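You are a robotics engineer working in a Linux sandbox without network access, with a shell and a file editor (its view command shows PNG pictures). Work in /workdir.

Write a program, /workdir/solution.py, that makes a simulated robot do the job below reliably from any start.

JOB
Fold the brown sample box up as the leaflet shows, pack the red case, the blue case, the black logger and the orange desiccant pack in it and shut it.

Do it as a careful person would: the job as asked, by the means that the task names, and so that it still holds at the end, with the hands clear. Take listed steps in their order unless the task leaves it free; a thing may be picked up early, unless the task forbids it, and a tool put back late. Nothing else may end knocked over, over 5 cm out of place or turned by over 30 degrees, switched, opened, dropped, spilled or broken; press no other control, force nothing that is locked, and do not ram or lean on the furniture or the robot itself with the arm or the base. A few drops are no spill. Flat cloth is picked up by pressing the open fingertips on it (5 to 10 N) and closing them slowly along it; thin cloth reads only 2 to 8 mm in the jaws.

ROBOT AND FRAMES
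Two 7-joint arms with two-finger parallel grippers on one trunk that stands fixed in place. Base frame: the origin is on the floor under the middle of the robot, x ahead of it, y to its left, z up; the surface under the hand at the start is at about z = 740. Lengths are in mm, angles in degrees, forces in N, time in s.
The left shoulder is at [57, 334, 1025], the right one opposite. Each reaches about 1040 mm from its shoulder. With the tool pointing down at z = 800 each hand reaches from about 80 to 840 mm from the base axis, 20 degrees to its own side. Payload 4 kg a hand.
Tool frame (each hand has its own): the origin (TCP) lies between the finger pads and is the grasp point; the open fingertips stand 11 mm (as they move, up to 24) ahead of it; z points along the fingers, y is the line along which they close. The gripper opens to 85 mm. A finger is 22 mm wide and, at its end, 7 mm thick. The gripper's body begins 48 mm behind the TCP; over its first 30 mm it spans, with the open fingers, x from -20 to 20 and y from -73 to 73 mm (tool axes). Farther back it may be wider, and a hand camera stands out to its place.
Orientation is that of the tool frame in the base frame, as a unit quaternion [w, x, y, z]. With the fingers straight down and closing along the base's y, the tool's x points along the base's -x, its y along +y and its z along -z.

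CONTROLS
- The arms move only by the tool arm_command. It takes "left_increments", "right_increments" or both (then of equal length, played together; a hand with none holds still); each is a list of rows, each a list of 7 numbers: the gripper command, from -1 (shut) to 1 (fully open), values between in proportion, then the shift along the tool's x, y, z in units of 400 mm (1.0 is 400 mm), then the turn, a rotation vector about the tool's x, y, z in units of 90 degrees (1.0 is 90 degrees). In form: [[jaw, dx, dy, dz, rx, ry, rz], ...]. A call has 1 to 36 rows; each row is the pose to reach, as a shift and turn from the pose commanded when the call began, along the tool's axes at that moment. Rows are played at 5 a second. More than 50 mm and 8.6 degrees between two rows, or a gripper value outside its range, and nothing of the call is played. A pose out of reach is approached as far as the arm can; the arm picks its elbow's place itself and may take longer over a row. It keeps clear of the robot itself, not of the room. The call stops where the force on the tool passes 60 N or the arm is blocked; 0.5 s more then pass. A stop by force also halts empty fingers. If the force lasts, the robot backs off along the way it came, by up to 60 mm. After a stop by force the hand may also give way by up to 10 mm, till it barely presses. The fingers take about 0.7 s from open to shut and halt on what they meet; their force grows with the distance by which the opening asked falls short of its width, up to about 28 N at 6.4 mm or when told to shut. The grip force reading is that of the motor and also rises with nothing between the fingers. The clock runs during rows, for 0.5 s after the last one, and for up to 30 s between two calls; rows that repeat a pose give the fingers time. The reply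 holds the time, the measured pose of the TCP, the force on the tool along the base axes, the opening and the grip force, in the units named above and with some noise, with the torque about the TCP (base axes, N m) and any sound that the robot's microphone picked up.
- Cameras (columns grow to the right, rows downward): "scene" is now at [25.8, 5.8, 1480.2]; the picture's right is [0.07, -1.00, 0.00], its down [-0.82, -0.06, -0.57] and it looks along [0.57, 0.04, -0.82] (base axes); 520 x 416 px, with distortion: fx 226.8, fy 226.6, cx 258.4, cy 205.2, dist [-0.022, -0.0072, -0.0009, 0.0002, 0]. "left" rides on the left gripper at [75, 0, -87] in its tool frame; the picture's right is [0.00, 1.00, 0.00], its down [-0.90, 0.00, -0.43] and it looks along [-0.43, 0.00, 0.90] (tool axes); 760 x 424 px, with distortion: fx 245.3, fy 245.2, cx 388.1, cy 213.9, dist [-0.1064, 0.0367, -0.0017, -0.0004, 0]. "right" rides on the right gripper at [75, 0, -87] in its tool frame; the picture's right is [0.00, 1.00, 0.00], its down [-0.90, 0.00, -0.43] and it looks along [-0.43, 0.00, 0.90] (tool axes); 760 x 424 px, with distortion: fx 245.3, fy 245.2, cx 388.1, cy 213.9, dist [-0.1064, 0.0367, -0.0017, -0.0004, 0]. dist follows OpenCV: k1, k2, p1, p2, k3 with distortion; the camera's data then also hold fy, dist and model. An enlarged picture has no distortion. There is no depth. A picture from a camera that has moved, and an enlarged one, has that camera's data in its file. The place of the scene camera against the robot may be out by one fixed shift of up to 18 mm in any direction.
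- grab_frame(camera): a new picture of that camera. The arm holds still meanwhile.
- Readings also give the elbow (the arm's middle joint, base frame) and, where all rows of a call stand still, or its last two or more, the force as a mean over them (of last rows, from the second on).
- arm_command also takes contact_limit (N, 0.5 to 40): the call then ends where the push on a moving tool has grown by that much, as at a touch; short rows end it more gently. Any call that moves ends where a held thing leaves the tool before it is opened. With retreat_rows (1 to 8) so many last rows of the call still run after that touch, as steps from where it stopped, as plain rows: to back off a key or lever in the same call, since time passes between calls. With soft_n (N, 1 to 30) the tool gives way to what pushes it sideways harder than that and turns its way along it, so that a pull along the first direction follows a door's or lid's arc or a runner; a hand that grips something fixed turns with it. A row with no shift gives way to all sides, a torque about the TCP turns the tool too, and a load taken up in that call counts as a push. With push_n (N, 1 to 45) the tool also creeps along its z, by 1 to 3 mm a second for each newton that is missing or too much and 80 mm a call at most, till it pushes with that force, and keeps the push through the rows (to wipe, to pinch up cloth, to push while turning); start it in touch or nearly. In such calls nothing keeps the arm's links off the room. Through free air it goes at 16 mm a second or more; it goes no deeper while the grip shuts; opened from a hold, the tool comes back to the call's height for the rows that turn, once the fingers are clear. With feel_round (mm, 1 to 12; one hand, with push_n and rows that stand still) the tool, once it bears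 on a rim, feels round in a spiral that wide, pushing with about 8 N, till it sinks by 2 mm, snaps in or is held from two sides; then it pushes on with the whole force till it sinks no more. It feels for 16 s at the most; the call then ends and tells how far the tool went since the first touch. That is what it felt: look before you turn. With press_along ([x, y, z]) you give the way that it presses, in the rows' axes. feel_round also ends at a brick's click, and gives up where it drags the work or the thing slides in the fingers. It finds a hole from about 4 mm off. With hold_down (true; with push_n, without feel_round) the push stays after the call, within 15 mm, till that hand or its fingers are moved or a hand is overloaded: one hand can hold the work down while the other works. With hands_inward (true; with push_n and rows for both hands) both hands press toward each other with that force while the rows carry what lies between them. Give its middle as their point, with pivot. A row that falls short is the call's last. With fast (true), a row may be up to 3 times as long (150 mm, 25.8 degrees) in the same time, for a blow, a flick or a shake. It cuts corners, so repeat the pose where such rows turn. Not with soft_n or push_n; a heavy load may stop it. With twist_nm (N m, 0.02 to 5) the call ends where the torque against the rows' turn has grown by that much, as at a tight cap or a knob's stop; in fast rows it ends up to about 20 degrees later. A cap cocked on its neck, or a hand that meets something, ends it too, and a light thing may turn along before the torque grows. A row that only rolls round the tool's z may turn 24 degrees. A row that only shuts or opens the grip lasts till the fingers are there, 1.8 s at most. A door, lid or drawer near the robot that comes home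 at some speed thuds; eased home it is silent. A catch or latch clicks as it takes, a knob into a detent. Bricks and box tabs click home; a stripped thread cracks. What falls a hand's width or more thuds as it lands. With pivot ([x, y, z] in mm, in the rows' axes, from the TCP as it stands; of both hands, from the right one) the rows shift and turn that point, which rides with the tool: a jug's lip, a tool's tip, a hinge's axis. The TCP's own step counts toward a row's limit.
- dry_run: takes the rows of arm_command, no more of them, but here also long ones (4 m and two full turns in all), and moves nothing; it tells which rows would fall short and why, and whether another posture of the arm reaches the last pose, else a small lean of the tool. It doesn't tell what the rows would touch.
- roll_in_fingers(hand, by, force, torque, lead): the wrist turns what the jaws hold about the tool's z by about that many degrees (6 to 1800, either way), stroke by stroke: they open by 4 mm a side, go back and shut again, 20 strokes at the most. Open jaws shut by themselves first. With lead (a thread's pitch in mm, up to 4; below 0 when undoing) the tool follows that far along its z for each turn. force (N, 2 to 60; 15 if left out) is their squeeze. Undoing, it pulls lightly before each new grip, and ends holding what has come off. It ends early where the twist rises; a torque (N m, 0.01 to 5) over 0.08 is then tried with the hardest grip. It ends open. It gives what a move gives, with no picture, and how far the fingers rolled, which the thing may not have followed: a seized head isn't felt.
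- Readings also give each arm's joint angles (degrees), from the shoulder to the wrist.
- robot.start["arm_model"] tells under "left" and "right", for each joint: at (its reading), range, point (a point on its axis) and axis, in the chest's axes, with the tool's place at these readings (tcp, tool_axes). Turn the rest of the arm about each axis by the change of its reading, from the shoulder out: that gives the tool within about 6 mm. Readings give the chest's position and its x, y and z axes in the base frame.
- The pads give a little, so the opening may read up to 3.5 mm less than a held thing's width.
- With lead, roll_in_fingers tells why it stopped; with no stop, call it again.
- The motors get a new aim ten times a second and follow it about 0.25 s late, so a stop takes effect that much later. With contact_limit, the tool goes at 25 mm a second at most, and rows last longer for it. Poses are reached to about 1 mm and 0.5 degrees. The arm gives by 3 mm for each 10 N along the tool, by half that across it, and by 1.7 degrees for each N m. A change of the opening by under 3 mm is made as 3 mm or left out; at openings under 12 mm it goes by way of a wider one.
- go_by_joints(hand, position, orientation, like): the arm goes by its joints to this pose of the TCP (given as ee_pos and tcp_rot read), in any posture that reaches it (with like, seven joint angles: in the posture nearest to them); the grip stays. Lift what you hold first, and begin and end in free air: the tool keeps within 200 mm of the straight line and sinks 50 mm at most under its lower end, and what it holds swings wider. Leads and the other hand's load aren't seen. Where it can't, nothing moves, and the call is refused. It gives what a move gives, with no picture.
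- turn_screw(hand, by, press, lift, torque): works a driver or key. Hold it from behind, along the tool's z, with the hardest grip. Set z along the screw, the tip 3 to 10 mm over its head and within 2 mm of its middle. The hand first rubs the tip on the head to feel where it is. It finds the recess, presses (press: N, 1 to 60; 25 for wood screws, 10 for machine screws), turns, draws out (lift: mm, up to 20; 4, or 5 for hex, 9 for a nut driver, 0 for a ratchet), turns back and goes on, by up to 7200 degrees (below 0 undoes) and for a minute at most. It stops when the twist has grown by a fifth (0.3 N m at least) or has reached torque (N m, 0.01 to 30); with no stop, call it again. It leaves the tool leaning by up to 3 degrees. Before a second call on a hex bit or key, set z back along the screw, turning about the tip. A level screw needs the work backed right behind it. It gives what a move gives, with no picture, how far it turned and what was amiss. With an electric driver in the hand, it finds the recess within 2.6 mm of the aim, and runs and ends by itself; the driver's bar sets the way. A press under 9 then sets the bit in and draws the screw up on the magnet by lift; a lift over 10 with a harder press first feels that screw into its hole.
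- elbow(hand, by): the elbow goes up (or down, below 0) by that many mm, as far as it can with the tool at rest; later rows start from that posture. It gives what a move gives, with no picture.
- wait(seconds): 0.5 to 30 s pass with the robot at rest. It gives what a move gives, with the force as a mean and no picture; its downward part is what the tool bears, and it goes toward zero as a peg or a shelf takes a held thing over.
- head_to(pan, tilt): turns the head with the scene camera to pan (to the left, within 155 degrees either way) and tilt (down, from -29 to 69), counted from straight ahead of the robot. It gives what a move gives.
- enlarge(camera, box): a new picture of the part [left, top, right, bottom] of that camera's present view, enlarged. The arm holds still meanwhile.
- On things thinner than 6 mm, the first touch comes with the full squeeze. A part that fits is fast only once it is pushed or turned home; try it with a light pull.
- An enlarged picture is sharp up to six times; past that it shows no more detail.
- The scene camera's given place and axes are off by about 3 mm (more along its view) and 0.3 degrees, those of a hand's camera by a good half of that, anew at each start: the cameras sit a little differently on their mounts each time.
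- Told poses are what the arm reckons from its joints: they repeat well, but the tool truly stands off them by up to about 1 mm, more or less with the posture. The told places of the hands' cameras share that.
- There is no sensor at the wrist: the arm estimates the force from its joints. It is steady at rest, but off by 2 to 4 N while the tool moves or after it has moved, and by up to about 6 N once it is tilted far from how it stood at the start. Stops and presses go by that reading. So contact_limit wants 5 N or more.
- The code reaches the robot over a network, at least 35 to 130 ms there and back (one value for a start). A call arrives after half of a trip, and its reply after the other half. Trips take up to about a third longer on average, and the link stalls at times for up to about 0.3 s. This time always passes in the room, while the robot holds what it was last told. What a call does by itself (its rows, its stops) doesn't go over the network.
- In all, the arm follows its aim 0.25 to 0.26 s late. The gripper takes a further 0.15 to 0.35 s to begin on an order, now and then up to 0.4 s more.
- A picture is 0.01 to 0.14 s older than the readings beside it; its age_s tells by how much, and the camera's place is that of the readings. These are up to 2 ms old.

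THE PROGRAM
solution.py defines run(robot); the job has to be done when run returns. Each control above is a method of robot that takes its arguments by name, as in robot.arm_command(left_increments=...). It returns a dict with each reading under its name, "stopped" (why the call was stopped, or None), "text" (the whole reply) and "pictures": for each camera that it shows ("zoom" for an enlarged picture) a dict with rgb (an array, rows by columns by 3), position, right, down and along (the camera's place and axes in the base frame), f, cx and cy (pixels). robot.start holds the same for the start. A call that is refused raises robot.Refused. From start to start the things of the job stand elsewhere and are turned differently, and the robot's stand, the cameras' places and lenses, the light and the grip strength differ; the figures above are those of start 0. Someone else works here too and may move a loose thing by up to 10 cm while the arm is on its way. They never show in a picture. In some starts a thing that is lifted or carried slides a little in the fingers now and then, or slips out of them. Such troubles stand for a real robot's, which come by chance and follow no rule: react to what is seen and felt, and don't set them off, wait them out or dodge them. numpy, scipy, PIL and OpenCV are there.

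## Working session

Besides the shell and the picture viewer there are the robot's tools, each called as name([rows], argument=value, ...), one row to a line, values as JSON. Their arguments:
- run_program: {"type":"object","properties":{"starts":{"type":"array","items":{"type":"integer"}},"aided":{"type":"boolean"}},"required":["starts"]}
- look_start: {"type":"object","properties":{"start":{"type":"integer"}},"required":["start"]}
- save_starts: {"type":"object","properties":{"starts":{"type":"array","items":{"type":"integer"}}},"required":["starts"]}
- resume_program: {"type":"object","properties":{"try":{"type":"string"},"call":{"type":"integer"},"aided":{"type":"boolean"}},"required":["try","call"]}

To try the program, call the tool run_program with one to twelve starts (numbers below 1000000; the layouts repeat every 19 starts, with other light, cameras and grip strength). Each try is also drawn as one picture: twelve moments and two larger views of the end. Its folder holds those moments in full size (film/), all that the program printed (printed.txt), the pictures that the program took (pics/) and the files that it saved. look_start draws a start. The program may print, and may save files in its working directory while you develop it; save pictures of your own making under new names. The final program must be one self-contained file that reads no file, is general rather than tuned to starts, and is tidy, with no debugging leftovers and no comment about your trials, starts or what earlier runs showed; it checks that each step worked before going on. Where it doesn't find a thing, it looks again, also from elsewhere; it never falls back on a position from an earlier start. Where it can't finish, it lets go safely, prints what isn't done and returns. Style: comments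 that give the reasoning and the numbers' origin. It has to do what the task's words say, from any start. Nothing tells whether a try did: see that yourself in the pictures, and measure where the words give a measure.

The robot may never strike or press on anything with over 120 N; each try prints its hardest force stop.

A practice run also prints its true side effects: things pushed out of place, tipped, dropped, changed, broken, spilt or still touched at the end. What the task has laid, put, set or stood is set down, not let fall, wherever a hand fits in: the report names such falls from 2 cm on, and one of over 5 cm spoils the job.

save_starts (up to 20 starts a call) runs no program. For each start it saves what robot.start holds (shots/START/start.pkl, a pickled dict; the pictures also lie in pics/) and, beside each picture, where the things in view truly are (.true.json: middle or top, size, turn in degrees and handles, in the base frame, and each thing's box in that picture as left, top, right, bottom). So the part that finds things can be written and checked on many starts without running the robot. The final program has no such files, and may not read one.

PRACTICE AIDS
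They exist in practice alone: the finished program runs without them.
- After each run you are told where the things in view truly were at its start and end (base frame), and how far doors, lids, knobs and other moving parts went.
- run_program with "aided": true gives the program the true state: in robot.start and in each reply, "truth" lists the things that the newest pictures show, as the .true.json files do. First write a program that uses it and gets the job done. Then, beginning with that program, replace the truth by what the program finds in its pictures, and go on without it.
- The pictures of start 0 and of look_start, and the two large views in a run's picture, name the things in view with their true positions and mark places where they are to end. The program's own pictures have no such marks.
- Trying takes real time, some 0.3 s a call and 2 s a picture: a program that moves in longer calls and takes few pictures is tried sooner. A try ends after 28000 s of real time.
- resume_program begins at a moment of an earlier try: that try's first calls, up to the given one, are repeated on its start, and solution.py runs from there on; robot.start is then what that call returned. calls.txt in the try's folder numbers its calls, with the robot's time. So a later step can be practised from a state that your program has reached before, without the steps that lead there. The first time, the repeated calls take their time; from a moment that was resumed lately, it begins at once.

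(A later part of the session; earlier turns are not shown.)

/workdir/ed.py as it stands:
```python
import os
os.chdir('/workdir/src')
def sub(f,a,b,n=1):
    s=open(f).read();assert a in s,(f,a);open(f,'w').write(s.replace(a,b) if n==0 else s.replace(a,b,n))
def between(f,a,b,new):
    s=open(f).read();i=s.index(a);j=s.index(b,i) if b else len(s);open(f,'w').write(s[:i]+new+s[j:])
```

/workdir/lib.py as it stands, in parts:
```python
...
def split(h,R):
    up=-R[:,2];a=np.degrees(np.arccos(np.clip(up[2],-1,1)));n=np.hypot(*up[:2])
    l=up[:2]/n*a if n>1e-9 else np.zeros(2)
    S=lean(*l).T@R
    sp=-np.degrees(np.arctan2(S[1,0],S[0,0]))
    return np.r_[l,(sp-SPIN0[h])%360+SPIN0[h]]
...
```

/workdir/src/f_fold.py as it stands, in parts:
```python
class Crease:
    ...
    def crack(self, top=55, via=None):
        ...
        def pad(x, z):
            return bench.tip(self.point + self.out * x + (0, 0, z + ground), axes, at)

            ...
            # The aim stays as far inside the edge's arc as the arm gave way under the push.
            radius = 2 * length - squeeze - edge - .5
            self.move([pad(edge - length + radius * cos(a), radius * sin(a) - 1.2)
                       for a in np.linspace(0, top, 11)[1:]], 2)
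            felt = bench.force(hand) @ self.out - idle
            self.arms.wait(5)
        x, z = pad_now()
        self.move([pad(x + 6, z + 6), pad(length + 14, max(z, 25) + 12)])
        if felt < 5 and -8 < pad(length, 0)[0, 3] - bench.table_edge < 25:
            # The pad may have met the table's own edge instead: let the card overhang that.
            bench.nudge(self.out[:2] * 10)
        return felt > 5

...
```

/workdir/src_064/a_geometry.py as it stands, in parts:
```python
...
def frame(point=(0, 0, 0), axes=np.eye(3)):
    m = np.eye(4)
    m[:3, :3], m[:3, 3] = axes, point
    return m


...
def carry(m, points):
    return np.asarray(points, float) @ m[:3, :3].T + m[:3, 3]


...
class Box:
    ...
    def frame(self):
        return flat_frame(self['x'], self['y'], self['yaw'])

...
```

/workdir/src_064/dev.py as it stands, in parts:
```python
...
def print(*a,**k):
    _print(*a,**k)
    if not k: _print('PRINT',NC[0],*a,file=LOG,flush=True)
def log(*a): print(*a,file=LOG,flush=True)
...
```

```bash
cd /workdir; python3 - <<'EOF'
from ed import *
sub('f_fold.py','''        if felt < 5 and -8 < pad(length, 0)[0, 3] - bench.table_edge < 25:
''','''        if felt < 5 and -6 < carry(bench.box.frame(), self.point + self.out * length)[0] - bench.table_edge < 20:
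''')
EOF
cat > fin.py <<'EOF'
# usage: fin.py runprefix : the goods' last true places in the box frame
import sys,glob,re,numpy as np
for d in sorted(glob.glob(f'runs/{sys.argv[1]}*')):
    L=open(d+'/log.txt').read();L=L[:L.rfind('===== 18')]
    b=re.findall(r'DONE at \[\s*(\S+)\s+(\S+)\s+(\S+?)\s*\]',L)[-1];b=np.array(b,float);o=d[5:]
    for n in ('red case','blue case','black logger','orange pack'):
        m=re.findall(n+r' .* true \[(.*?)\] (\S+) tilt (\S+)',L)
        if m: c=np.array(m[-1][0].split(','),float);o+=f' {n[:3]}({c[0]-b[0]:.0f},{c[1]-b[1]:.0f},{c[2]:.0f} y{(float(m[-1][1])+90)%180-90:.0f} t{float(m[-1][2]):.0f})'
    print(o,'| moved',len(re.findall(r'MOVED \d+ (leaflet|goods board)',L)))
EOF
python3 fin.py 064; grep -h MOVED runs/064*/log.txt | cut -c1-150 | head -20
```

```text
064_start214 red(38,-34,752 y0 t0) blu(38,27,752 y0 t0) bla(-43,-30,751 y0 t180) ora(-38,28,752 y0 t0) | moved 0
064_start215 red(40,30,752 y2 t0) blu(40,-32,752 y2 t0) bla(-41,28,751 y2 t0) ora(-39,-30,752 y2 t0) | moved 0
064_start217 red(40,-33,752 y2 t0) blu(40,28,752 y1 t0) bla(-40,-31,751 y0 t0) ora(-40,26,752 y1 t0) | moved 0
064_start218 red(38,-32,752 y1 t0) blu(37,28,752 y1 t0) bla(-40,-32,751 y1 t0) ora(-42,26,752 y1 t0) | moved 0
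064_start219 red(38,-32,752 y1 t0) blu(37,28,752 y1 t0) bla(-40,-31,751 y1 t0) ora(-40,27,752 y1 t0) | moved 0
064_start220 red(40,-32,752 y3 t0) blu(36,29,752 y1 t0) bla(-40,-31,751 y1 t0) ora(-37,27,752 y0 t0) | moved 0
064_start221 red(38,-32,752 y1 t0) blu(40,29,752 y0 t0) bla(-39,-29,751 y0 t0) ora(-37,28,752 y0 t0) | moved 0
064_start223 red(37,-33,752 y2 t0) blu(37,29,752 y1 t0) bla(-41,-29,751 y0 t0) ora(-40,27,752 y1 t0) | moved 0
064_start224 red(37,30,752 y2 t0) blu(37,-31,752 y2 t0) bla(-42,28,751 y2 t0) ora(-42,-29,752 y2 t0) | moved 0
064_start225 red(38,-32,752 y1 t0) blu(37,28,752 y1 t0) bla(-43,-32,751 y2 t0) ora(-40,26,752 y1 t0) | moved 0
064_start226 red(37,30,752 y1 t0) blu(38,-32,752 y2 t0) bla(-39,-31,751 y2 t0) ora(-38,27,752 y1 t0) | moved 0
064_start227 red(38,-33,752 y1 t0) blu(36,27,752 y0 t0) bla(-41,-32,751 y0 t0) ora(-41,27,752 y6 t0) | moved 0
   MOVED 531 red case [519.0, -124.0, 752.0] -180.0 -> [520.0, -127.0, 752.0] -179.0 0
   MOVED 629 red case [518.0, -126.0, 752.0] 179.0 -> [518.0, -130.0, 752.0] 179.0 0
   MOVED 629 blue case [519.0, -65.0, 752.0] 179.0 -> [519.0, -68.0, 752.0] 179.0 0
   MOVED 629 black logger [437.0, -121.0, 751.0] 179.0 -> [437.0, -125.0, 751.0] 179.0 180
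   MOVED 629 orange pack [443.0, -63.0, 752.0] 179.0 -> [443.0, -67.0, 752.0] 179.0 0
   MOVED 387 orange pack [473.0, 63.0, 755.0] 80.0 -> [471.0, 63.0, 755.0] 81.0 0
   MOVED 463 orange pack [323.0, -198.0, 752.0] 2.0 -> [323.0, -196.0, 752.0] 2.0 0
   MOVED 491 black logger [321.0, -138.0, 751.0] 2.0 -> [320.0, -136.0, 751.0] 2.0 0
   MOVED 503 red case [402.0, -136.0, 752.0] 1.0 -> [402.0, -141.0, 752.0] 1.0 0
   MOVED 503 blue case [402.0, -197.0, 752.0] 2.0 -> [402.0, -201.0, 752.0] 2.0 0
   MOVED 503 black logger [321.0, -136.0, 751.0] 1.0 -> [321.0, -141.0, 751.0] 1.0 0
   MOVED 503 orange pack [323.0, -195.0, 752.0] 1.0 -> [323.0, -200.0, 752.0] 1.0 0
   MOVED 430 orange pack [761.0, 213.0, 755.0] -72.0 -> [763.0, 210.0, 755.0] -72.0 0
   MOVED 494 red case [465.0, -167.0, 752.0] -179.0 -> [465.0, -171.0, 752.0] -179.0 0
   MOVED 494 blue case [464.0, -105.0, 752.0] -180.0 -> [464.0, -109.0, 752.0] 180.0 0
   MOVED 494 black logger [385.0, -163.0, 751.0] 180.0 -> [384.0, -167.0, 751.0] 180.0 0
   MOVED 494 orange pack [386.0, -106.0, 752.0] -180.0 -> [386.0, -110.0, 752.0] -180.0 0
   MOVED 416 red case [453.0, -175.0, 752.0] -179.0 -> [453.0, -177.0, 752.0] -179.0 0
   MOVED 461 orange pack [805.0, 85.0, 755.0] -111.0 -> [804.0, 82.0, 755.0] -111.0 0
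   MOVED 534 blue case [453.0, -117.0, 752.0] -179.0 -> [453.0, -119.0, 752.0] -179.0 0
```

```bash
cd /workdir; sed -n 110,216p src/b_vision.py; cat src/c_goods.py
```

```text
    good = ((inside > .8) & (outside > .8) & (a >= 0) & (b < 0)
            & (np.abs(offset) < np.maximum(reach / mm, 2)[:, None]))
    best = np.argmin(np.where(good, np.abs(offset), 99), 1)
    rows = np.flatnonzero(good.any(1))
    index = keep[rows]
    found = pixels[index] + normal[index] * offset[rows, best[rows]][:, None]
    return view, index, upper[index, None], normal[index], found, mm[rows]


def least_squares(unknowns, residuals, scale):
    """One robust Gauss-Newton step.  An unknown is (dict, key, expected value, spread)."""
    r = residuals()
    jacobian = np.zeros((len(r), len(unknowns)))
    for i, (values, key, _, _) in enumerate(unknowns):
        values[key] += .05
        jacobian[:, i] = (residuals() - r) / .05
        values[key] -= .05
    # Neighbouring edge points err together, so each counts as if good to only 2 mm.
    weight = 1 / (1 + (r / scale) ** 2) / 2 ** 2
    prior = np.array([1 / sd ** 2 for *_, sd in unknowns])
    pull = np.array([values[key] - expected for values, key, expected, _ in unknowns])
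    cover = inv(jacobian.T * weight @ jacobian + np.diag(prior))
    for (values, key, _, _), step in zip(unknowns, cover @ (jacobian.T * weight @ r + prior * pull)):
        values[key] -= step
    return r, np.sqrt(np.diag(cover))


def fit_box(views, box, creases=(), cameras=(), reach=16):
    """Fits the model's outline to the pictures; tells whether that pins the box down."""
    unknowns = [(box.values, key, box[key], sd) for key, sd in (('x', 20), ('y', 20), ('yaw', 8))]
    unknowns += [(box.values, name, box[name], sd) for name, sd in dict(creases).items()]
    unknowns += [(c.values, i, 0, c.sd[i]) for c in cameras for i in range(6)]
    for reach in (reach, reach, 10, 6, 4, 3):
        matches = [m for m in (match_outline(v, box, reach) for v in views) if m]
        if sum(len(m[1]) for m in matches) < 15:
            return False

        def residuals():
            low, up = box.edges()[:2]
            return np.concatenate([
                np.sum((view.project(low[i] + up[i] * upper)[0] - found) * normal, 1) * mm
                for view, i, upper, normal, found, mm in matches])

        for _ in range(2):
            r, spread = least_squares(unknowns, residuals, reach / 4)
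    return np.median(np.abs(r)) < 1 and max(spread[:2]) < 1.5 and spread[2] < .8


def misfit(view, box):
    """The share of the box's visible silhouette that shows table instead of card."""
    mask = view.paint(box.solids().values()) > 0
    return view.table[mask].sum() / max(1, (view.table | view.card)[mask].sum())


def search_box(view, box, turns):
    """Coarse search: slides the model's silhouette, seen from above, over the whole table."""
    seen = from_above(view, view.score)
    start, best = dict(box.values), (0, box['x'], box['y'], box['yaw'])
    for angle in turns:
        box['yaw'] = start['yaw'] + angle
        shape = from_above(view, view.paint(box.solids().values()))
        col, row, w, h = cv2.boundingRect(np.uint8(shape > .5))
        if w and h:
            _, score, _, at = cv2.minMaxLoc(
                cv2.matchTemplate(seen, shape[row:row + h, col:col + w], cv2.TM_CCORR))
            best = max(best, (score, start['x'] + (at[1] - row) * CELL,
                              start['y'] + (at[0] - col) * CELL, box['yaw']))
    _, box['x'], box['y'], box['yaw'] = best
    return best[0] * CELL ** 2


def scan_crease(views, box, crease, expected):
    """The angle at which a crease's panels cover the most card and the least table.

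    Pixels within 1.5 mm of the rest of the box, or of the table's border, do not count: there the
    model's small errors would outweigh the evidence.  Between equals the expected angle wins.
    """
    clouds = box.solids()
    moving = [name for name in clouds if hangs_on(name, crease)]
    evidence = []
    for view in views:
        mm = norm(clouds[crease].mean(0) - view.pose()[:3, 3]) / view.focal[0]
        rim = np.ones((2 * round(max(1, 1.5 / mm)) + 1,) * 2)
        fixed = cv2.dilate(view.paint(c for name, c in clouds.items() if name not in moving), rim)
        evidence.append((np.float32(view.card) - cv2.erode(np.uint8(view.table), rim)) * (1 - fixed) * mm ** 2)
    scores = {}
    for angle in range(-44 if 'ear' in crease else 0, max(100, expected + 15), 4):
        box[crease] = angle
        clouds = box.solids()
        scores[angle] = sum(e[view.paint(clouds[name] for name in moving) > 0].sum()
                            for view, e in zip(views, evidence)) - 8 * abs(angle - expected) ** .5
    box[crease] = max(scores, key=scores.get)


def read_box(views, box, expected):
    """Fits the box's place, and the creases that were `expected` to change; tells whether it fits."""
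    box.values.update(expected)
    spread = {name: 8 if name in expected else 3 for name in list(PANELS)[1:]
              if name in expected or abs(box[name]) > 4}
    fitted = fit_box(views, box, spread)
    if fitted and expected:
        for name, angle in expected.items():
            scan_crease(views, box, name, angle)
        fitted = fit_box(views, box, spread, reach=10)
    return fitted and misfit(views[0], box) < .08


# ---------------------------------------------------------------- the goods
# Length, width, height, and the u of the column that each gets in the box.  With the two rows,
# that leaves 16 mm for a finger between them, and 11 mm or more for the lid's wings and flap.
GOODS = {
    'red case': (74, 42, 19, 37),
    'blue case': (74, 42, 19, 37),
    'black logger': (68, 34, 17, -41),
    'orange pack': (60, 40, 18, -41),
}
ROWS = (-31, 27)
BOARD_Z = TABLE_Z + 6
Thing = namedtuple('Thing', 'x y yaw width height')       # width and height as it lies


def has_colour(name, rim, label):
    """Tells the goods apart by the (red, yellow) log ratios of their rims and labels."""
    red, yellow = rim
    if name == 'red case':
        return (red > .45) & (yellow < .12)
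    if name == 'orange pack':
        return (red > .35) & (yellow > .2)
    if name == 'blue case':
        return (red < .1) & (yellow < -.28)
    return (np.hypot(red - .17, yellow + .1) < .17) & (np.hypot(label[0] - .16, label[1]) < .11)


def find_label(view, name, middle, span, cell, yaws, floor):
    """The best (contrast, x, y, yaw) of a thing's label within `span` mm of `middle`.

    Every one of the goods has a pale label 7 mm in from its ends and 5.7 mm in from its
    sides.  The picture is laid flat at the height of that label, turned to each yaw, and
    the step in lightness is measured across all four borders.
    """
    length, width, height, _ = GOODS[name]
    half = length / 2 - 7, width / 2 - 5.7
    steps = np.arange(-round((span + length / 2) / cell), round((span + length / 2) / cell) + 1) * cell
    plane = np.stack(np.meshgrid(steps, steps, [0], indexing='ij'), -1)[:, :, 0]
    near = np.hypot(plane[..., 0], plane[..., 1]) <= span
    best = (0, 0, 0, 0)
    for yaw in yaws:
        points = carry(flat_frame(*middle, yaw, floor + height), plane)
        pixels = view.project(points)[0]
        images = view.sample(np.dstack([view.light, view.red, view.yellow]), pixels)
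        rims, labels = [], []
        for axis in (0, 1):
            size = [2 * round(1 / cell) + 1] * 2
            size[axis] = 2 * round(.8 * half[1 - axis] / cell) + 1
            band = cv2.blur(images, tuple(size))
            for sign in (-1, 1):
                rims.append(np.roll(band, sign * round((half[axis] + 2) / cell), axis))
                labels.append(np.roll(band, sign * round((half[axis] - 2) / cell), axis))
        contrast = np.array(labels)[..., 0] - np.array(rims)[..., 0]
        colours = (np.moveaxis(np.mean(bands, 0)[..., 1:], 2, 0) for bands in (rims, labels))
        score = np.prod(contrast.clip(0), 0) ** .25 * near * has_colour(name, *colours)
        at = np.unravel_index(np.argmax(score), score.shape)
        best = max(best, (score[at], *points[at][:2], yaw))
    return best


def find_thing(view, name, middle, span, floor):
    """One of the goods, if it lies label up within `span` mm of `middle`; else None."""
    length, width, height, _ = GOODS[name]
    score, x, y, yaw = find_label(view, name, middle, span, 2, range(0, 180, 10), floor)
    if score < .2:
        return None
    score, x, y, yaw = find_label(view, name, (x, y), 5, .5, yaw + np.arange(-8, 9), floor)

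    def lightness(inset):
        ring = outline_samples(rect(inset - length / 2, length / 2 - inset, inset - width / 2, width / 2 - inset), 2)
        points = carry(flat_frame(x, y, yaw, floor + height), ring[None, :, :3] * (1, 1, 0))
        return view.sample(view.light, view.project(points)[0])

    # A label is paler than its rim all the way round; parts of the grippers are so only in places.
    if score > .3 and np.percentile(lightness(9), 20) > np.percentile(lightness(3), 80) + .15:
        return Thing(x, y, yaw, width, height)
    return None


def find_fallen(view, name, middle, span, floor):
    """The same for a thing that may lie label down or on its side, by a blot of its colour.

    Its footprint is the part of the floor that the blot covers both at the floor's height and at
    the height of its top; that takes off the sides which the camera sees as well.
    """
    length, width, height, _ = GOODS[name]
    mask = has_colour(name, (view.red, view.yellow), (.16, 0))
    if name == 'orange pack':
        mask &= view.warmth > 1.1           # card in deep shade reaches 0.95
    if name == 'black logger':
        mask &= view.rgb[..., 1] < .6 * np.median(view.rgb[view.table, 1])      # the board is grey too
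    steps = np.arange(-span - 40., span + 41)
    plane = np.stack(np.meshgrid(middle[0] + steps, middle[1] + steps, [floor]), -1)[:, :, 0]
    pixels = {z: view.project(plane + (0, 0, z))[0] for z in (0, height, width)}
    least, best = 14, None
    for blot in cv2.findContours(np.uint8(mask), cv2.RETR_EXTERNAL, cv2.CHAIN_APPROX_SIMPLE)[0]:
        if cv2.contourArea(blot) < 150:
            continue
        blot = cv2.fillConvexPoly(np.zeros(view.shape, np.uint8), cv2.convexHull(blot), 1)
        for across, up in ((width, height), (height, width)):
            foot = plane[view.sample(blot, pixels[0]) * view.sample(blot, pixels[up]) > .5]
            if len(foot) > length * across / 2:
                (x, y), sides, angle = cv2.minAreaRect(np.float32(foot[:, :2]))
                miss = abs(max(sides) - length) + abs(min(sides) - across)
                if miss < least:
                    least, best = miss, Thing(x, y, angle + 90 * (sides[1] > sides[0]), across, up)
    return best
```

```bash
cd /workdir && ls src && wc -l src/*.py && cat src/a_geometry.py src/b_vision.py
```

```text
a_geometry.py
b_vision.py
c_goods.py
d_motion.py
dev.py
e_bench.py
f_fold.py
g_pack.py
h_run.py
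  155 src/a_geometry.py
  216 src/b_vision.py
  108 src/c_goods.py
  167 src/d_motion.py
  102 src/dev.py
  297 src/e_bench.py
  448 src/f_fold.py
  238 src/g_pack.py
   26 src/h_run.py
 1757 total
"""Fold the brown sample box, pack the four goods in it and shut it.

Lengths are in mm, angles in degrees, forces in N.  The box frame has its origin
on the table under the middle of the base; v points to the front wall (the
robot's left) and u away from the robot.
"""
from collections import namedtuple

import cv2
import numpy as np
from scipy.spatial.transform import Rotation

TABLE_Z = 740.0
HANDS = ('left', 'right')
SIDE = {'left': 1, 'right': -1}          # which way along v each hand's shoulder lies
OTHER = {'left': 'right', 'right': 'left'}
inv = np.linalg.inv
norm = np.linalg.norm


class Failed(Exception):
    """A step did not work and cannot be made good."""


def sin(deg):
    return np.sin(np.radians(deg))


def cos(deg):
    return np.cos(np.radians(deg))


def wrap(deg, period=360):
    return (deg + period / 2) % period - period / 2


def turn(axis, deg):
    axis = np.asarray(axis, float)
    return cv2.Rodrigues(axis * (np.radians(deg) / norm(axis)))[0]


def frame(point=(0, 0, 0), axes=np.eye(3)):
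    m = np.eye(4)
    m[:3, :3], m[:3, 3] = axes, point
    return m


def flat_frame(x, y, yaw, z=TABLE_Z):
    return frame((x, y, z), turn((0, 0, 1), yaw))


def carry(m, points):
    return np.asarray(points, float) @ m[:3, :3].T + m[:3, 3]


def rect(u0, u1, v0, v1):
    return [(u0, v0), (u1, v0), (u1, v1), (u0, v1)]


# ---------------------------------------------------------------- the blank
# Measured from rectified close-ups of the flat blank.  Each panel is
# (parent, a point on its crease, the way it lies from the crease, outline).
CARD = 3.0
PANELS = {
    'base': (None, None, None, rect(-91.5, 91.5, -81.5, 81.5)),
    'front wall': ('base', (0, 81.5), (0, 1), rect(-93, 93, 81.5, 129.5)),
    'wall top': ('front wall', (0, 129.5), (0, 1), rect(-89, 89, 129.5, 136.5)),
    'inner wall': ('wall top', (0, 136.5), (0, 1),
                   [(-89, 136.5), (89, 136.5), (86, 183.3), (-86, 183.3)]),
    'back wall': ('base', (0, -81.5), (0, -1), rect(-91.5, 91.5, -130, -81.5)),
    'lid': ('back wall', (0, -130), (0, -1), rect(-87.5, 87.5, -282.5, -130)),
    'flap': ('lid', (0, -282.5), (0, -1), [(-82, -282.5), (82, -282.5), (70, -322), (-70, -322)]),
}
END = {-1: 'near', 1: 'far'}
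for _s, _end in END.items():
    PANELS[f'{_end} side'] = ('base', (91.5 * _s, 0), (_s, 0), rect(91.5 * _s, 140 * _s, -78.3, 78.3))
    for _e, _name, _tip in ((1, 'front', 138.5), (-1, 'back', 133.5)):
        PANELS[f'{_end} {_name} ear'] = (
            f'{_end} side', (0, 78.3 * _e), (0, _e),
            [(u * _s, v * _e) for u, v in
             ((94.5, 78.3), (138, 78.3), (138, _tip - 19), (128, _tip), (94.5, _tip))])
    PANELS[f'{_end} wing'] = (
        'lid', (87.5 * _s, 0), (_s, 0),
        [(u * _s, v) for u, v in ((87.5, -276), (126.5, -261), (126.5, -180.5), (118, -163.7),
                                  (109, -149.4), (102, -142), (95.7, -138.6), (87.5, -136.5))])


def outline_samples(outline, step=7.0):
    """Points along an outline, each with the edge's direction and its outward normal."""
    corners = np.array(outline, float)
    rows = []
    for a, b in zip(corners, np.roll(corners, -1, 0)):
        length = norm(b - a)
        along = (b - a) / length
        out = np.array([along[1], -along[0]])
        out *= np.sign(out @ (a - corners.mean(0)))
        n = max(1, round(length / step))
        rows += [np.r_[a + (b - a) * (i + .5) / n, along, out] for i in range(n)]
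    return np.array(rows)


class Box:
    """Where the box stands and how far each crease is folded."""

    SAMPLES = {name: outline_samples(p[3]) for name, p in PANELS.items()}
    # The inner wall's two tabs (u 33 to 68) stand 3 mm proud of the modelled edge.
    _s = SAMPLES['inner wall']
    SAMPLES['inner wall'] = _s[(_s[:, 1] < 183) | (np.abs(np.abs(_s[:, 0]) - 50) > 21)]

    def __init__(self):
        self.values = dict.fromkeys(['x', 'y', 'yaw', *list(PANELS)[1:]], 0.0)
        self.lid_down = False      # lid pressed on the table: the tray tips up instead

    def __getitem__(self, key):
        return self.values[key]

    def __setitem__(self, key, value):
        self.values[key] = float(value)

    def frame(self):
        return flat_frame(self['x'], self['y'], self['yaw'])

    def panel_frames(self):
        """For each panel, the map from the flat blank's coordinates to the base frame."""
        frames = {'base': np.eye(4)}
        for name, (parent, crease, out, _) in PANELS.items():
            if parent:
                axes = turn((out[1], -out[0], 0), self[name])
                pivot = np.array([*crease, CARD / 2])
                frames[name] = frames[parent] @ frame(pivot - axes @ pivot, axes)
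        root = self.frame() @ (inv(frames['back wall']) if self.lid_down else np.eye(4))
        return {name: root @ m for name, m in frames.items()}

    def solids(self):
        """Each panel as a cloud of points on the rims of its two faces."""
        clouds = {}
        for name, m in self.panel_frames().items():
            rim = np.r_[PANELS[name][3], self.SAMPLES[name][::2, :2]]
            clouds[name] = carry(m, np.r_[np.c_[rim, 0 * rim[:, 0]], np.c_[rim, 0 * rim[:, 0] + CARD]])
        return clouds

    def edges(self):
        """Rim points on the lower face, the step to the upper face, and the rim's two directions."""
        parts = []
        for name, m in self.panel_frames().items():
            s = self.SAMPLES[name]
            parts.append([s[:, :2] @ m[:3, :2].T + m[:3, 3], np.tile(m[:3, 2] * CARD, (len(s), 1)),
                          s[:, 2:4] @ m[:3, :2].T, s[:, 4:6] @ m[:3, :2].T])
        return np.concatenate(parts, axis=1)


def hangs_on(name, crease):
    return name is not None and (name == crease or hangs_on(PANELS[name][0], crease))


# ---------------------------------------------------------------- pictures
class Camera:
    """What has been learnt about one camera: its mounting error and its colour cast."""

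    def __init__(self, shift_sd, turn_sd):
        self.values = dict.fromkeys(range(6), 0.0)     # shift and turn, in its own axes
        self.sd = [shift_sd] * 3 + [turn_sd] * 3
        self.green = None

    def fix(self):
        v = np.array(list(self.values.values()))
        return frame(v[:3], cv2.Rodrigues(np.radians(v[3:]))[0])


class View:
    """One picture, free of distortion, with its pixels sorted into card, table and the rest."""

    def __init__(self, picture, camera):
        self.camera = camera
        self.focal = np.array([picture['f'], picture.get('fy') or picture['f']], float)
        self.centre = np.array([picture['cx'], picture['cy']], float)
        self.told = frame(picture['position'],
                          np.transpose([picture['right'], picture['down'], picture['along']]))
        rgb = np.asarray(picture['rgb'], np.float32)
        if picture.get('dist') is not None:
            k = np.eye(3)
            k[0, 0], k[1, 1], k[:2, 2] = *self.focal, self.centre
            rgb = cv2.undistort(rgb, k, np.array(picture['dist'], float))
        self.rgb = cv2.GaussianBlur(rgb, (0, 0), .7)
        self.shape = rgb.shape[:2]
        # Log ratios of the channels hardly change with shade; the offset calms dark pixels.
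        r, g, b = np.moveaxis(np.log(self.rgb + 6), 2, 0)
        red, yellow = r - g, g - b
        if camera.green is None:
            table = (yellow - red > .18) & (red < -.06) & (g > 4)
            camera.green = np.median(red[table]), np.median(yellow[table])
        # Relative to the table, grey lies at (0.17, -0.10) and the card at (0.36, 0.18).
        self.red, self.yellow = red - camera.green[0], yellow - camera.green[1]
        self.warmth = self.red + self.yellow
        self.light = np.minimum(np.minimum(r, g), b)        # high only where a thing is pale
        usable = np.maximum(r, g) > 3.65         # darker than this are only the grippers
        if self.told[2, 3] < TABLE_Z + 600:
            # A hand camera's own fingers fill a wedge at the bottom and mirror what lies below.
            y, x = ((np.indices(self.shape).T - self.centre[::-1]) / self.focal[::-1]).T
            usable &= (y < .05) | (np.abs(x) > .2 + 1.5 * y)
        self.card = usable & (self.warmth > .28) & (self.red > .19) & (self.red < .8) & (self.yellow < .7)
        self.table = usable & (self.yellow - self.red > -.12) & (self.red < .1) & (self.warmth < .2)
        self.score = self.card.astype(np.float32) - self.table

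    def pose(self):
        return self.told @ self.camera.fix()

    def project(self, points):
        """Pixel positions and depths."""
        p = carry(inv(self.pose()), points)
        return p[..., :2] / np.maximum(p[..., 2:], 1) * self.focal + self.centre, p[..., 2]

    def sample(self, image, pixels):
        pixels = np.float32(pixels)
        return cv2.remap(np.float32(image), pixels[..., 0], pixels[..., 1], cv2.INTER_LINEAR)

    def paint(self, clouds):
        """The silhouette of some convex solids."""
        mask = np.zeros(self.shape, np.uint8)
        for cloud in clouds:
            pixels, depth = self.project(cloud)
            pixels = pixels[depth > 15]
            if len(pixels) > 2:
                cv2.fillConvexPoly(mask, cv2.convexHull(np.int32(np.round(pixels * 8))), 1, shift=3)
        return mask


# The patch of table that is mapped from above: rows run along x, columns along y.
CELL = 4.0
GRID = np.stack(np.meshgrid(np.arange(120, 900, CELL), np.arange(-760, 440, CELL), [TABLE_Z + CARD],
                            indexing='ij'), -1)[:, :, 0]


def from_above(view, image):
    return view.sample(image, view.project(GRID)[0])


def match_outline(view, box, reach):
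    """Where the box's outline truly runs: steps from card to table within `reach` mm of the model."""
    low, up, along, out = box.edges()
    pixels, depth = view.project(low)
    way = view.project(low + along)[0] - pixels
    normal = way[:, ::-1] * [1, -1] / (norm(way, axis=1, keepdims=True) + 1e-9)
    normal *= np.sign(np.sum(normal * (view.project(low + out)[0] - pixels), 1))[:, None]
    # Of the card's two faces, the one that shows farther out makes the outline.
    upper = np.sum(normal * (view.project(low + up)[0] - pixels), 1) > 0
    pixels = view.project(low + up * upper[:, None])[0]
    beyond = view.sample(view.paint(box.solids().values()),
                         pixels[:, None] + normal[:, None] * np.array([2, 4, 7])[:, None])
    keep = np.flatnonzero((depth > 30) & (beyond.max(1) < .3) & (pixels > 0).all(1)
                          & (pixels < view.shape[::-1]).all(1))
    if not len(keep):
        return None
    mm = depth[keep] / view.focal[0]                      # size of a pixel at each point
    steps = np.arange(-34, 35)
    line = pixels[keep, None] + normal[keep, None] * steps[:, None]
    card, table, warmth = (view.sample(i, line) for i in (view.card, view.table, view.warmth))
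    # Card 2 to 4 pixels inside and table 3 to 5 outside leaves room for blur and contact shadow.
    k = np.arange(5, len(steps) - 6)
    inside, outside = (sum(a[:, k + i] for i in r) / 3 for a, r in
                       ((card, (-4, -3, -2)), (table, (3, 4, 5))))
    half = sum(warmth[:, k + i] for i in (-3, -2, 3, 4)) / 4
    a, b = warmth[:, k] - half, warmth[:, k + 1] - half
    offset = steps[k] + a / np.maximum(a - b, 1e-6)
    good = ((inside > .8) & (outside > .8) & (a >= 0) & (b < 0)
            & (np.abs(offset) < np.maximum(reach / mm, 2)[:, None]))
    best = np.argmin(np.where(good, np.abs(offset), 99), 1)
    rows = np.flatnonzero(good.any(1))
    index = keep[rows]
    found = pixels[index] + normal[index] * offset[rows, best[rows]][:, None]
    return view, index, upper[index, None], normal[index], found, mm[rows]


def least_squares(unknowns, residuals, scale):
    """One robust Gauss-Newton step.  An unknown is (dict, key, expected value, spread)."""
    r = residuals()
    jacobian = np.zeros((len(r), len(unknowns)))
    for i, (values, key, _, _) in enumerate(unknowns):
        values[key] += .05
        jacobian[:, i] = (residuals() - r) / .05
        values[key] -= .05
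    # Neighbouring edge points err together, so each counts as if good to only 2 mm.
    weight = 1 / (1 + (r / scale) ** 2) / 2 ** 2
    prior = np.array([1 / sd ** 2 for *_, sd in unknowns])
    pull = np.array([values[key] - expected for values, key, expected, _ in unknowns])
    cover = inv(jacobian.T * weight @ jacobian + np.diag(prior))
    for (values, key, _, _), step in zip(unknowns, cover @ (jacobian.T * weight @ r + prior * pull)):
        values[key] -= step
    return r, np.sqrt(np.diag(cover))


def fit_box(views, box, creases=(), cameras=(), reach=16):
    """Fits the model's outline to the pictures; tells whether that pins the box down."""
    unknowns = [(box.values, key, box[key], sd) for key, sd in (('x', 20), ('y', 20), ('yaw', 8))]
    unknowns += [(box.values, name, box[name], sd) for name, sd in dict(creases).items()]
    unknowns += [(c.values, i, 0, c.sd[i]) for c in cameras for i in range(6)]
    for reach in (reach, reach, 10, 6, 4, 3):
        matches = [m for m in (match_outline(v, box, reach) for v in views) if m]
        if sum(len(m[1]) for m in matches) < 15:
            return False

        def residuals():
            low, up = box.edges()[:2]
            return np.concatenate([
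                np.sum((view.project(low[i] + up[i] * upper)[0] - found) * normal, 1) * mm
                for view, i, upper, normal, found, mm in matches])

        for _ in range(2):
            r, spread = least_squares(unknowns, residuals, reach / 4)
    return np.median(np.abs(r)) < 1 and max(spread[:2]) < 1.5 and spread[2] < .8


def misfit(view, box):
    """The share of the box's visible silhouette that shows table instead of card."""
    mask = view.paint(box.solids().values()) > 0
    return view.table[mask].sum() / max(1, (view.table | view.card)[mask].sum())


def search_box(view, box, turns):
    """Coarse search: slides the model's silhouette, seen from above, over the whole table."""
    seen = from_above(view, view.score)
    start, best = dict(box.values), (0, box['x'], box['y'], box['yaw'])
    for angle in turns:
        box['yaw'] = start['yaw'] + angle
        shape = from_above(view, view.paint(box.solids().values()))
        col, row, w, h = cv2.boundingRect(np.uint8(shape > .5))
        if w and h:
            _, score, _, at = cv2.minMaxLoc(
                cv2.matchTemplate(seen, shape[row:row + h, col:col + w], cv2.TM_CCORR))
            best = max(best, (score, start['x'] + (at[1] - row) * CELL,
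                              start['y'] + (at[0] - col) * CELL, box['yaw']))
    _, box['x'], box['y'], box['yaw'] = best
    return best[0] * CELL ** 2


def scan_crease(views, box, crease, expected):
    """The angle at which a crease's panels cover the most card and the least table.

    Pixels within 1.5 mm of the rest of the box, or of the table's border, do not count: there the
    model's small errors would outweigh the evidence.  Between equals the expected angle wins.
    """
    clouds = box.solids()
    moving = [name for name in clouds if hangs_on(name, crease)]
    evidence = []
    for view in views:
        mm = norm(clouds[crease].mean(0) - view.pose()[:3, 3]) / view.focal[0]
        rim = np.ones((2 * round(max(1, 1.5 / mm)) + 1,) * 2)
        fixed = cv2.dilate(view.paint(c for name, c in clouds.items() if name not in moving), rim)
        evidence.append((np.float32(view.card) - cv2.erode(np.uint8(view.table), rim)) * (1 - fixed) * mm ** 2)
    scores = {}
    for angle in range(-44 if 'ear' in crease else 0, max(100, expected + 15), 4):
        box[crease] = angle
        clouds = box.solids()
        scores[angle] = sum(e[view.paint(clouds[name] for name in moving) > 0].sum()
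                            for view, e in zip(views, evidence)) - 8 * abs(angle - expected) ** .5
    box[crease] = max(scores, key=scores.get)


def read_box(views, box, expected):
    """Fits the box's place, and the creases that were `expected` to change; tells whether it fits."""
    box.values.update(expected)
    spread = {name: 8 if name in expected else 3 for name in list(PANELS)[1:]
              if name in expected or abs(box[name]) > 4}
    fitted = fit_box(views, box, spread)
    if fitted and expected:
        for name, angle in expected.items():
            scan_crease(views, box, name, angle)
        fitted = fit_box(views, box, spread, reach=10)
    return fitted and misfit(views[0], box) < .08
```

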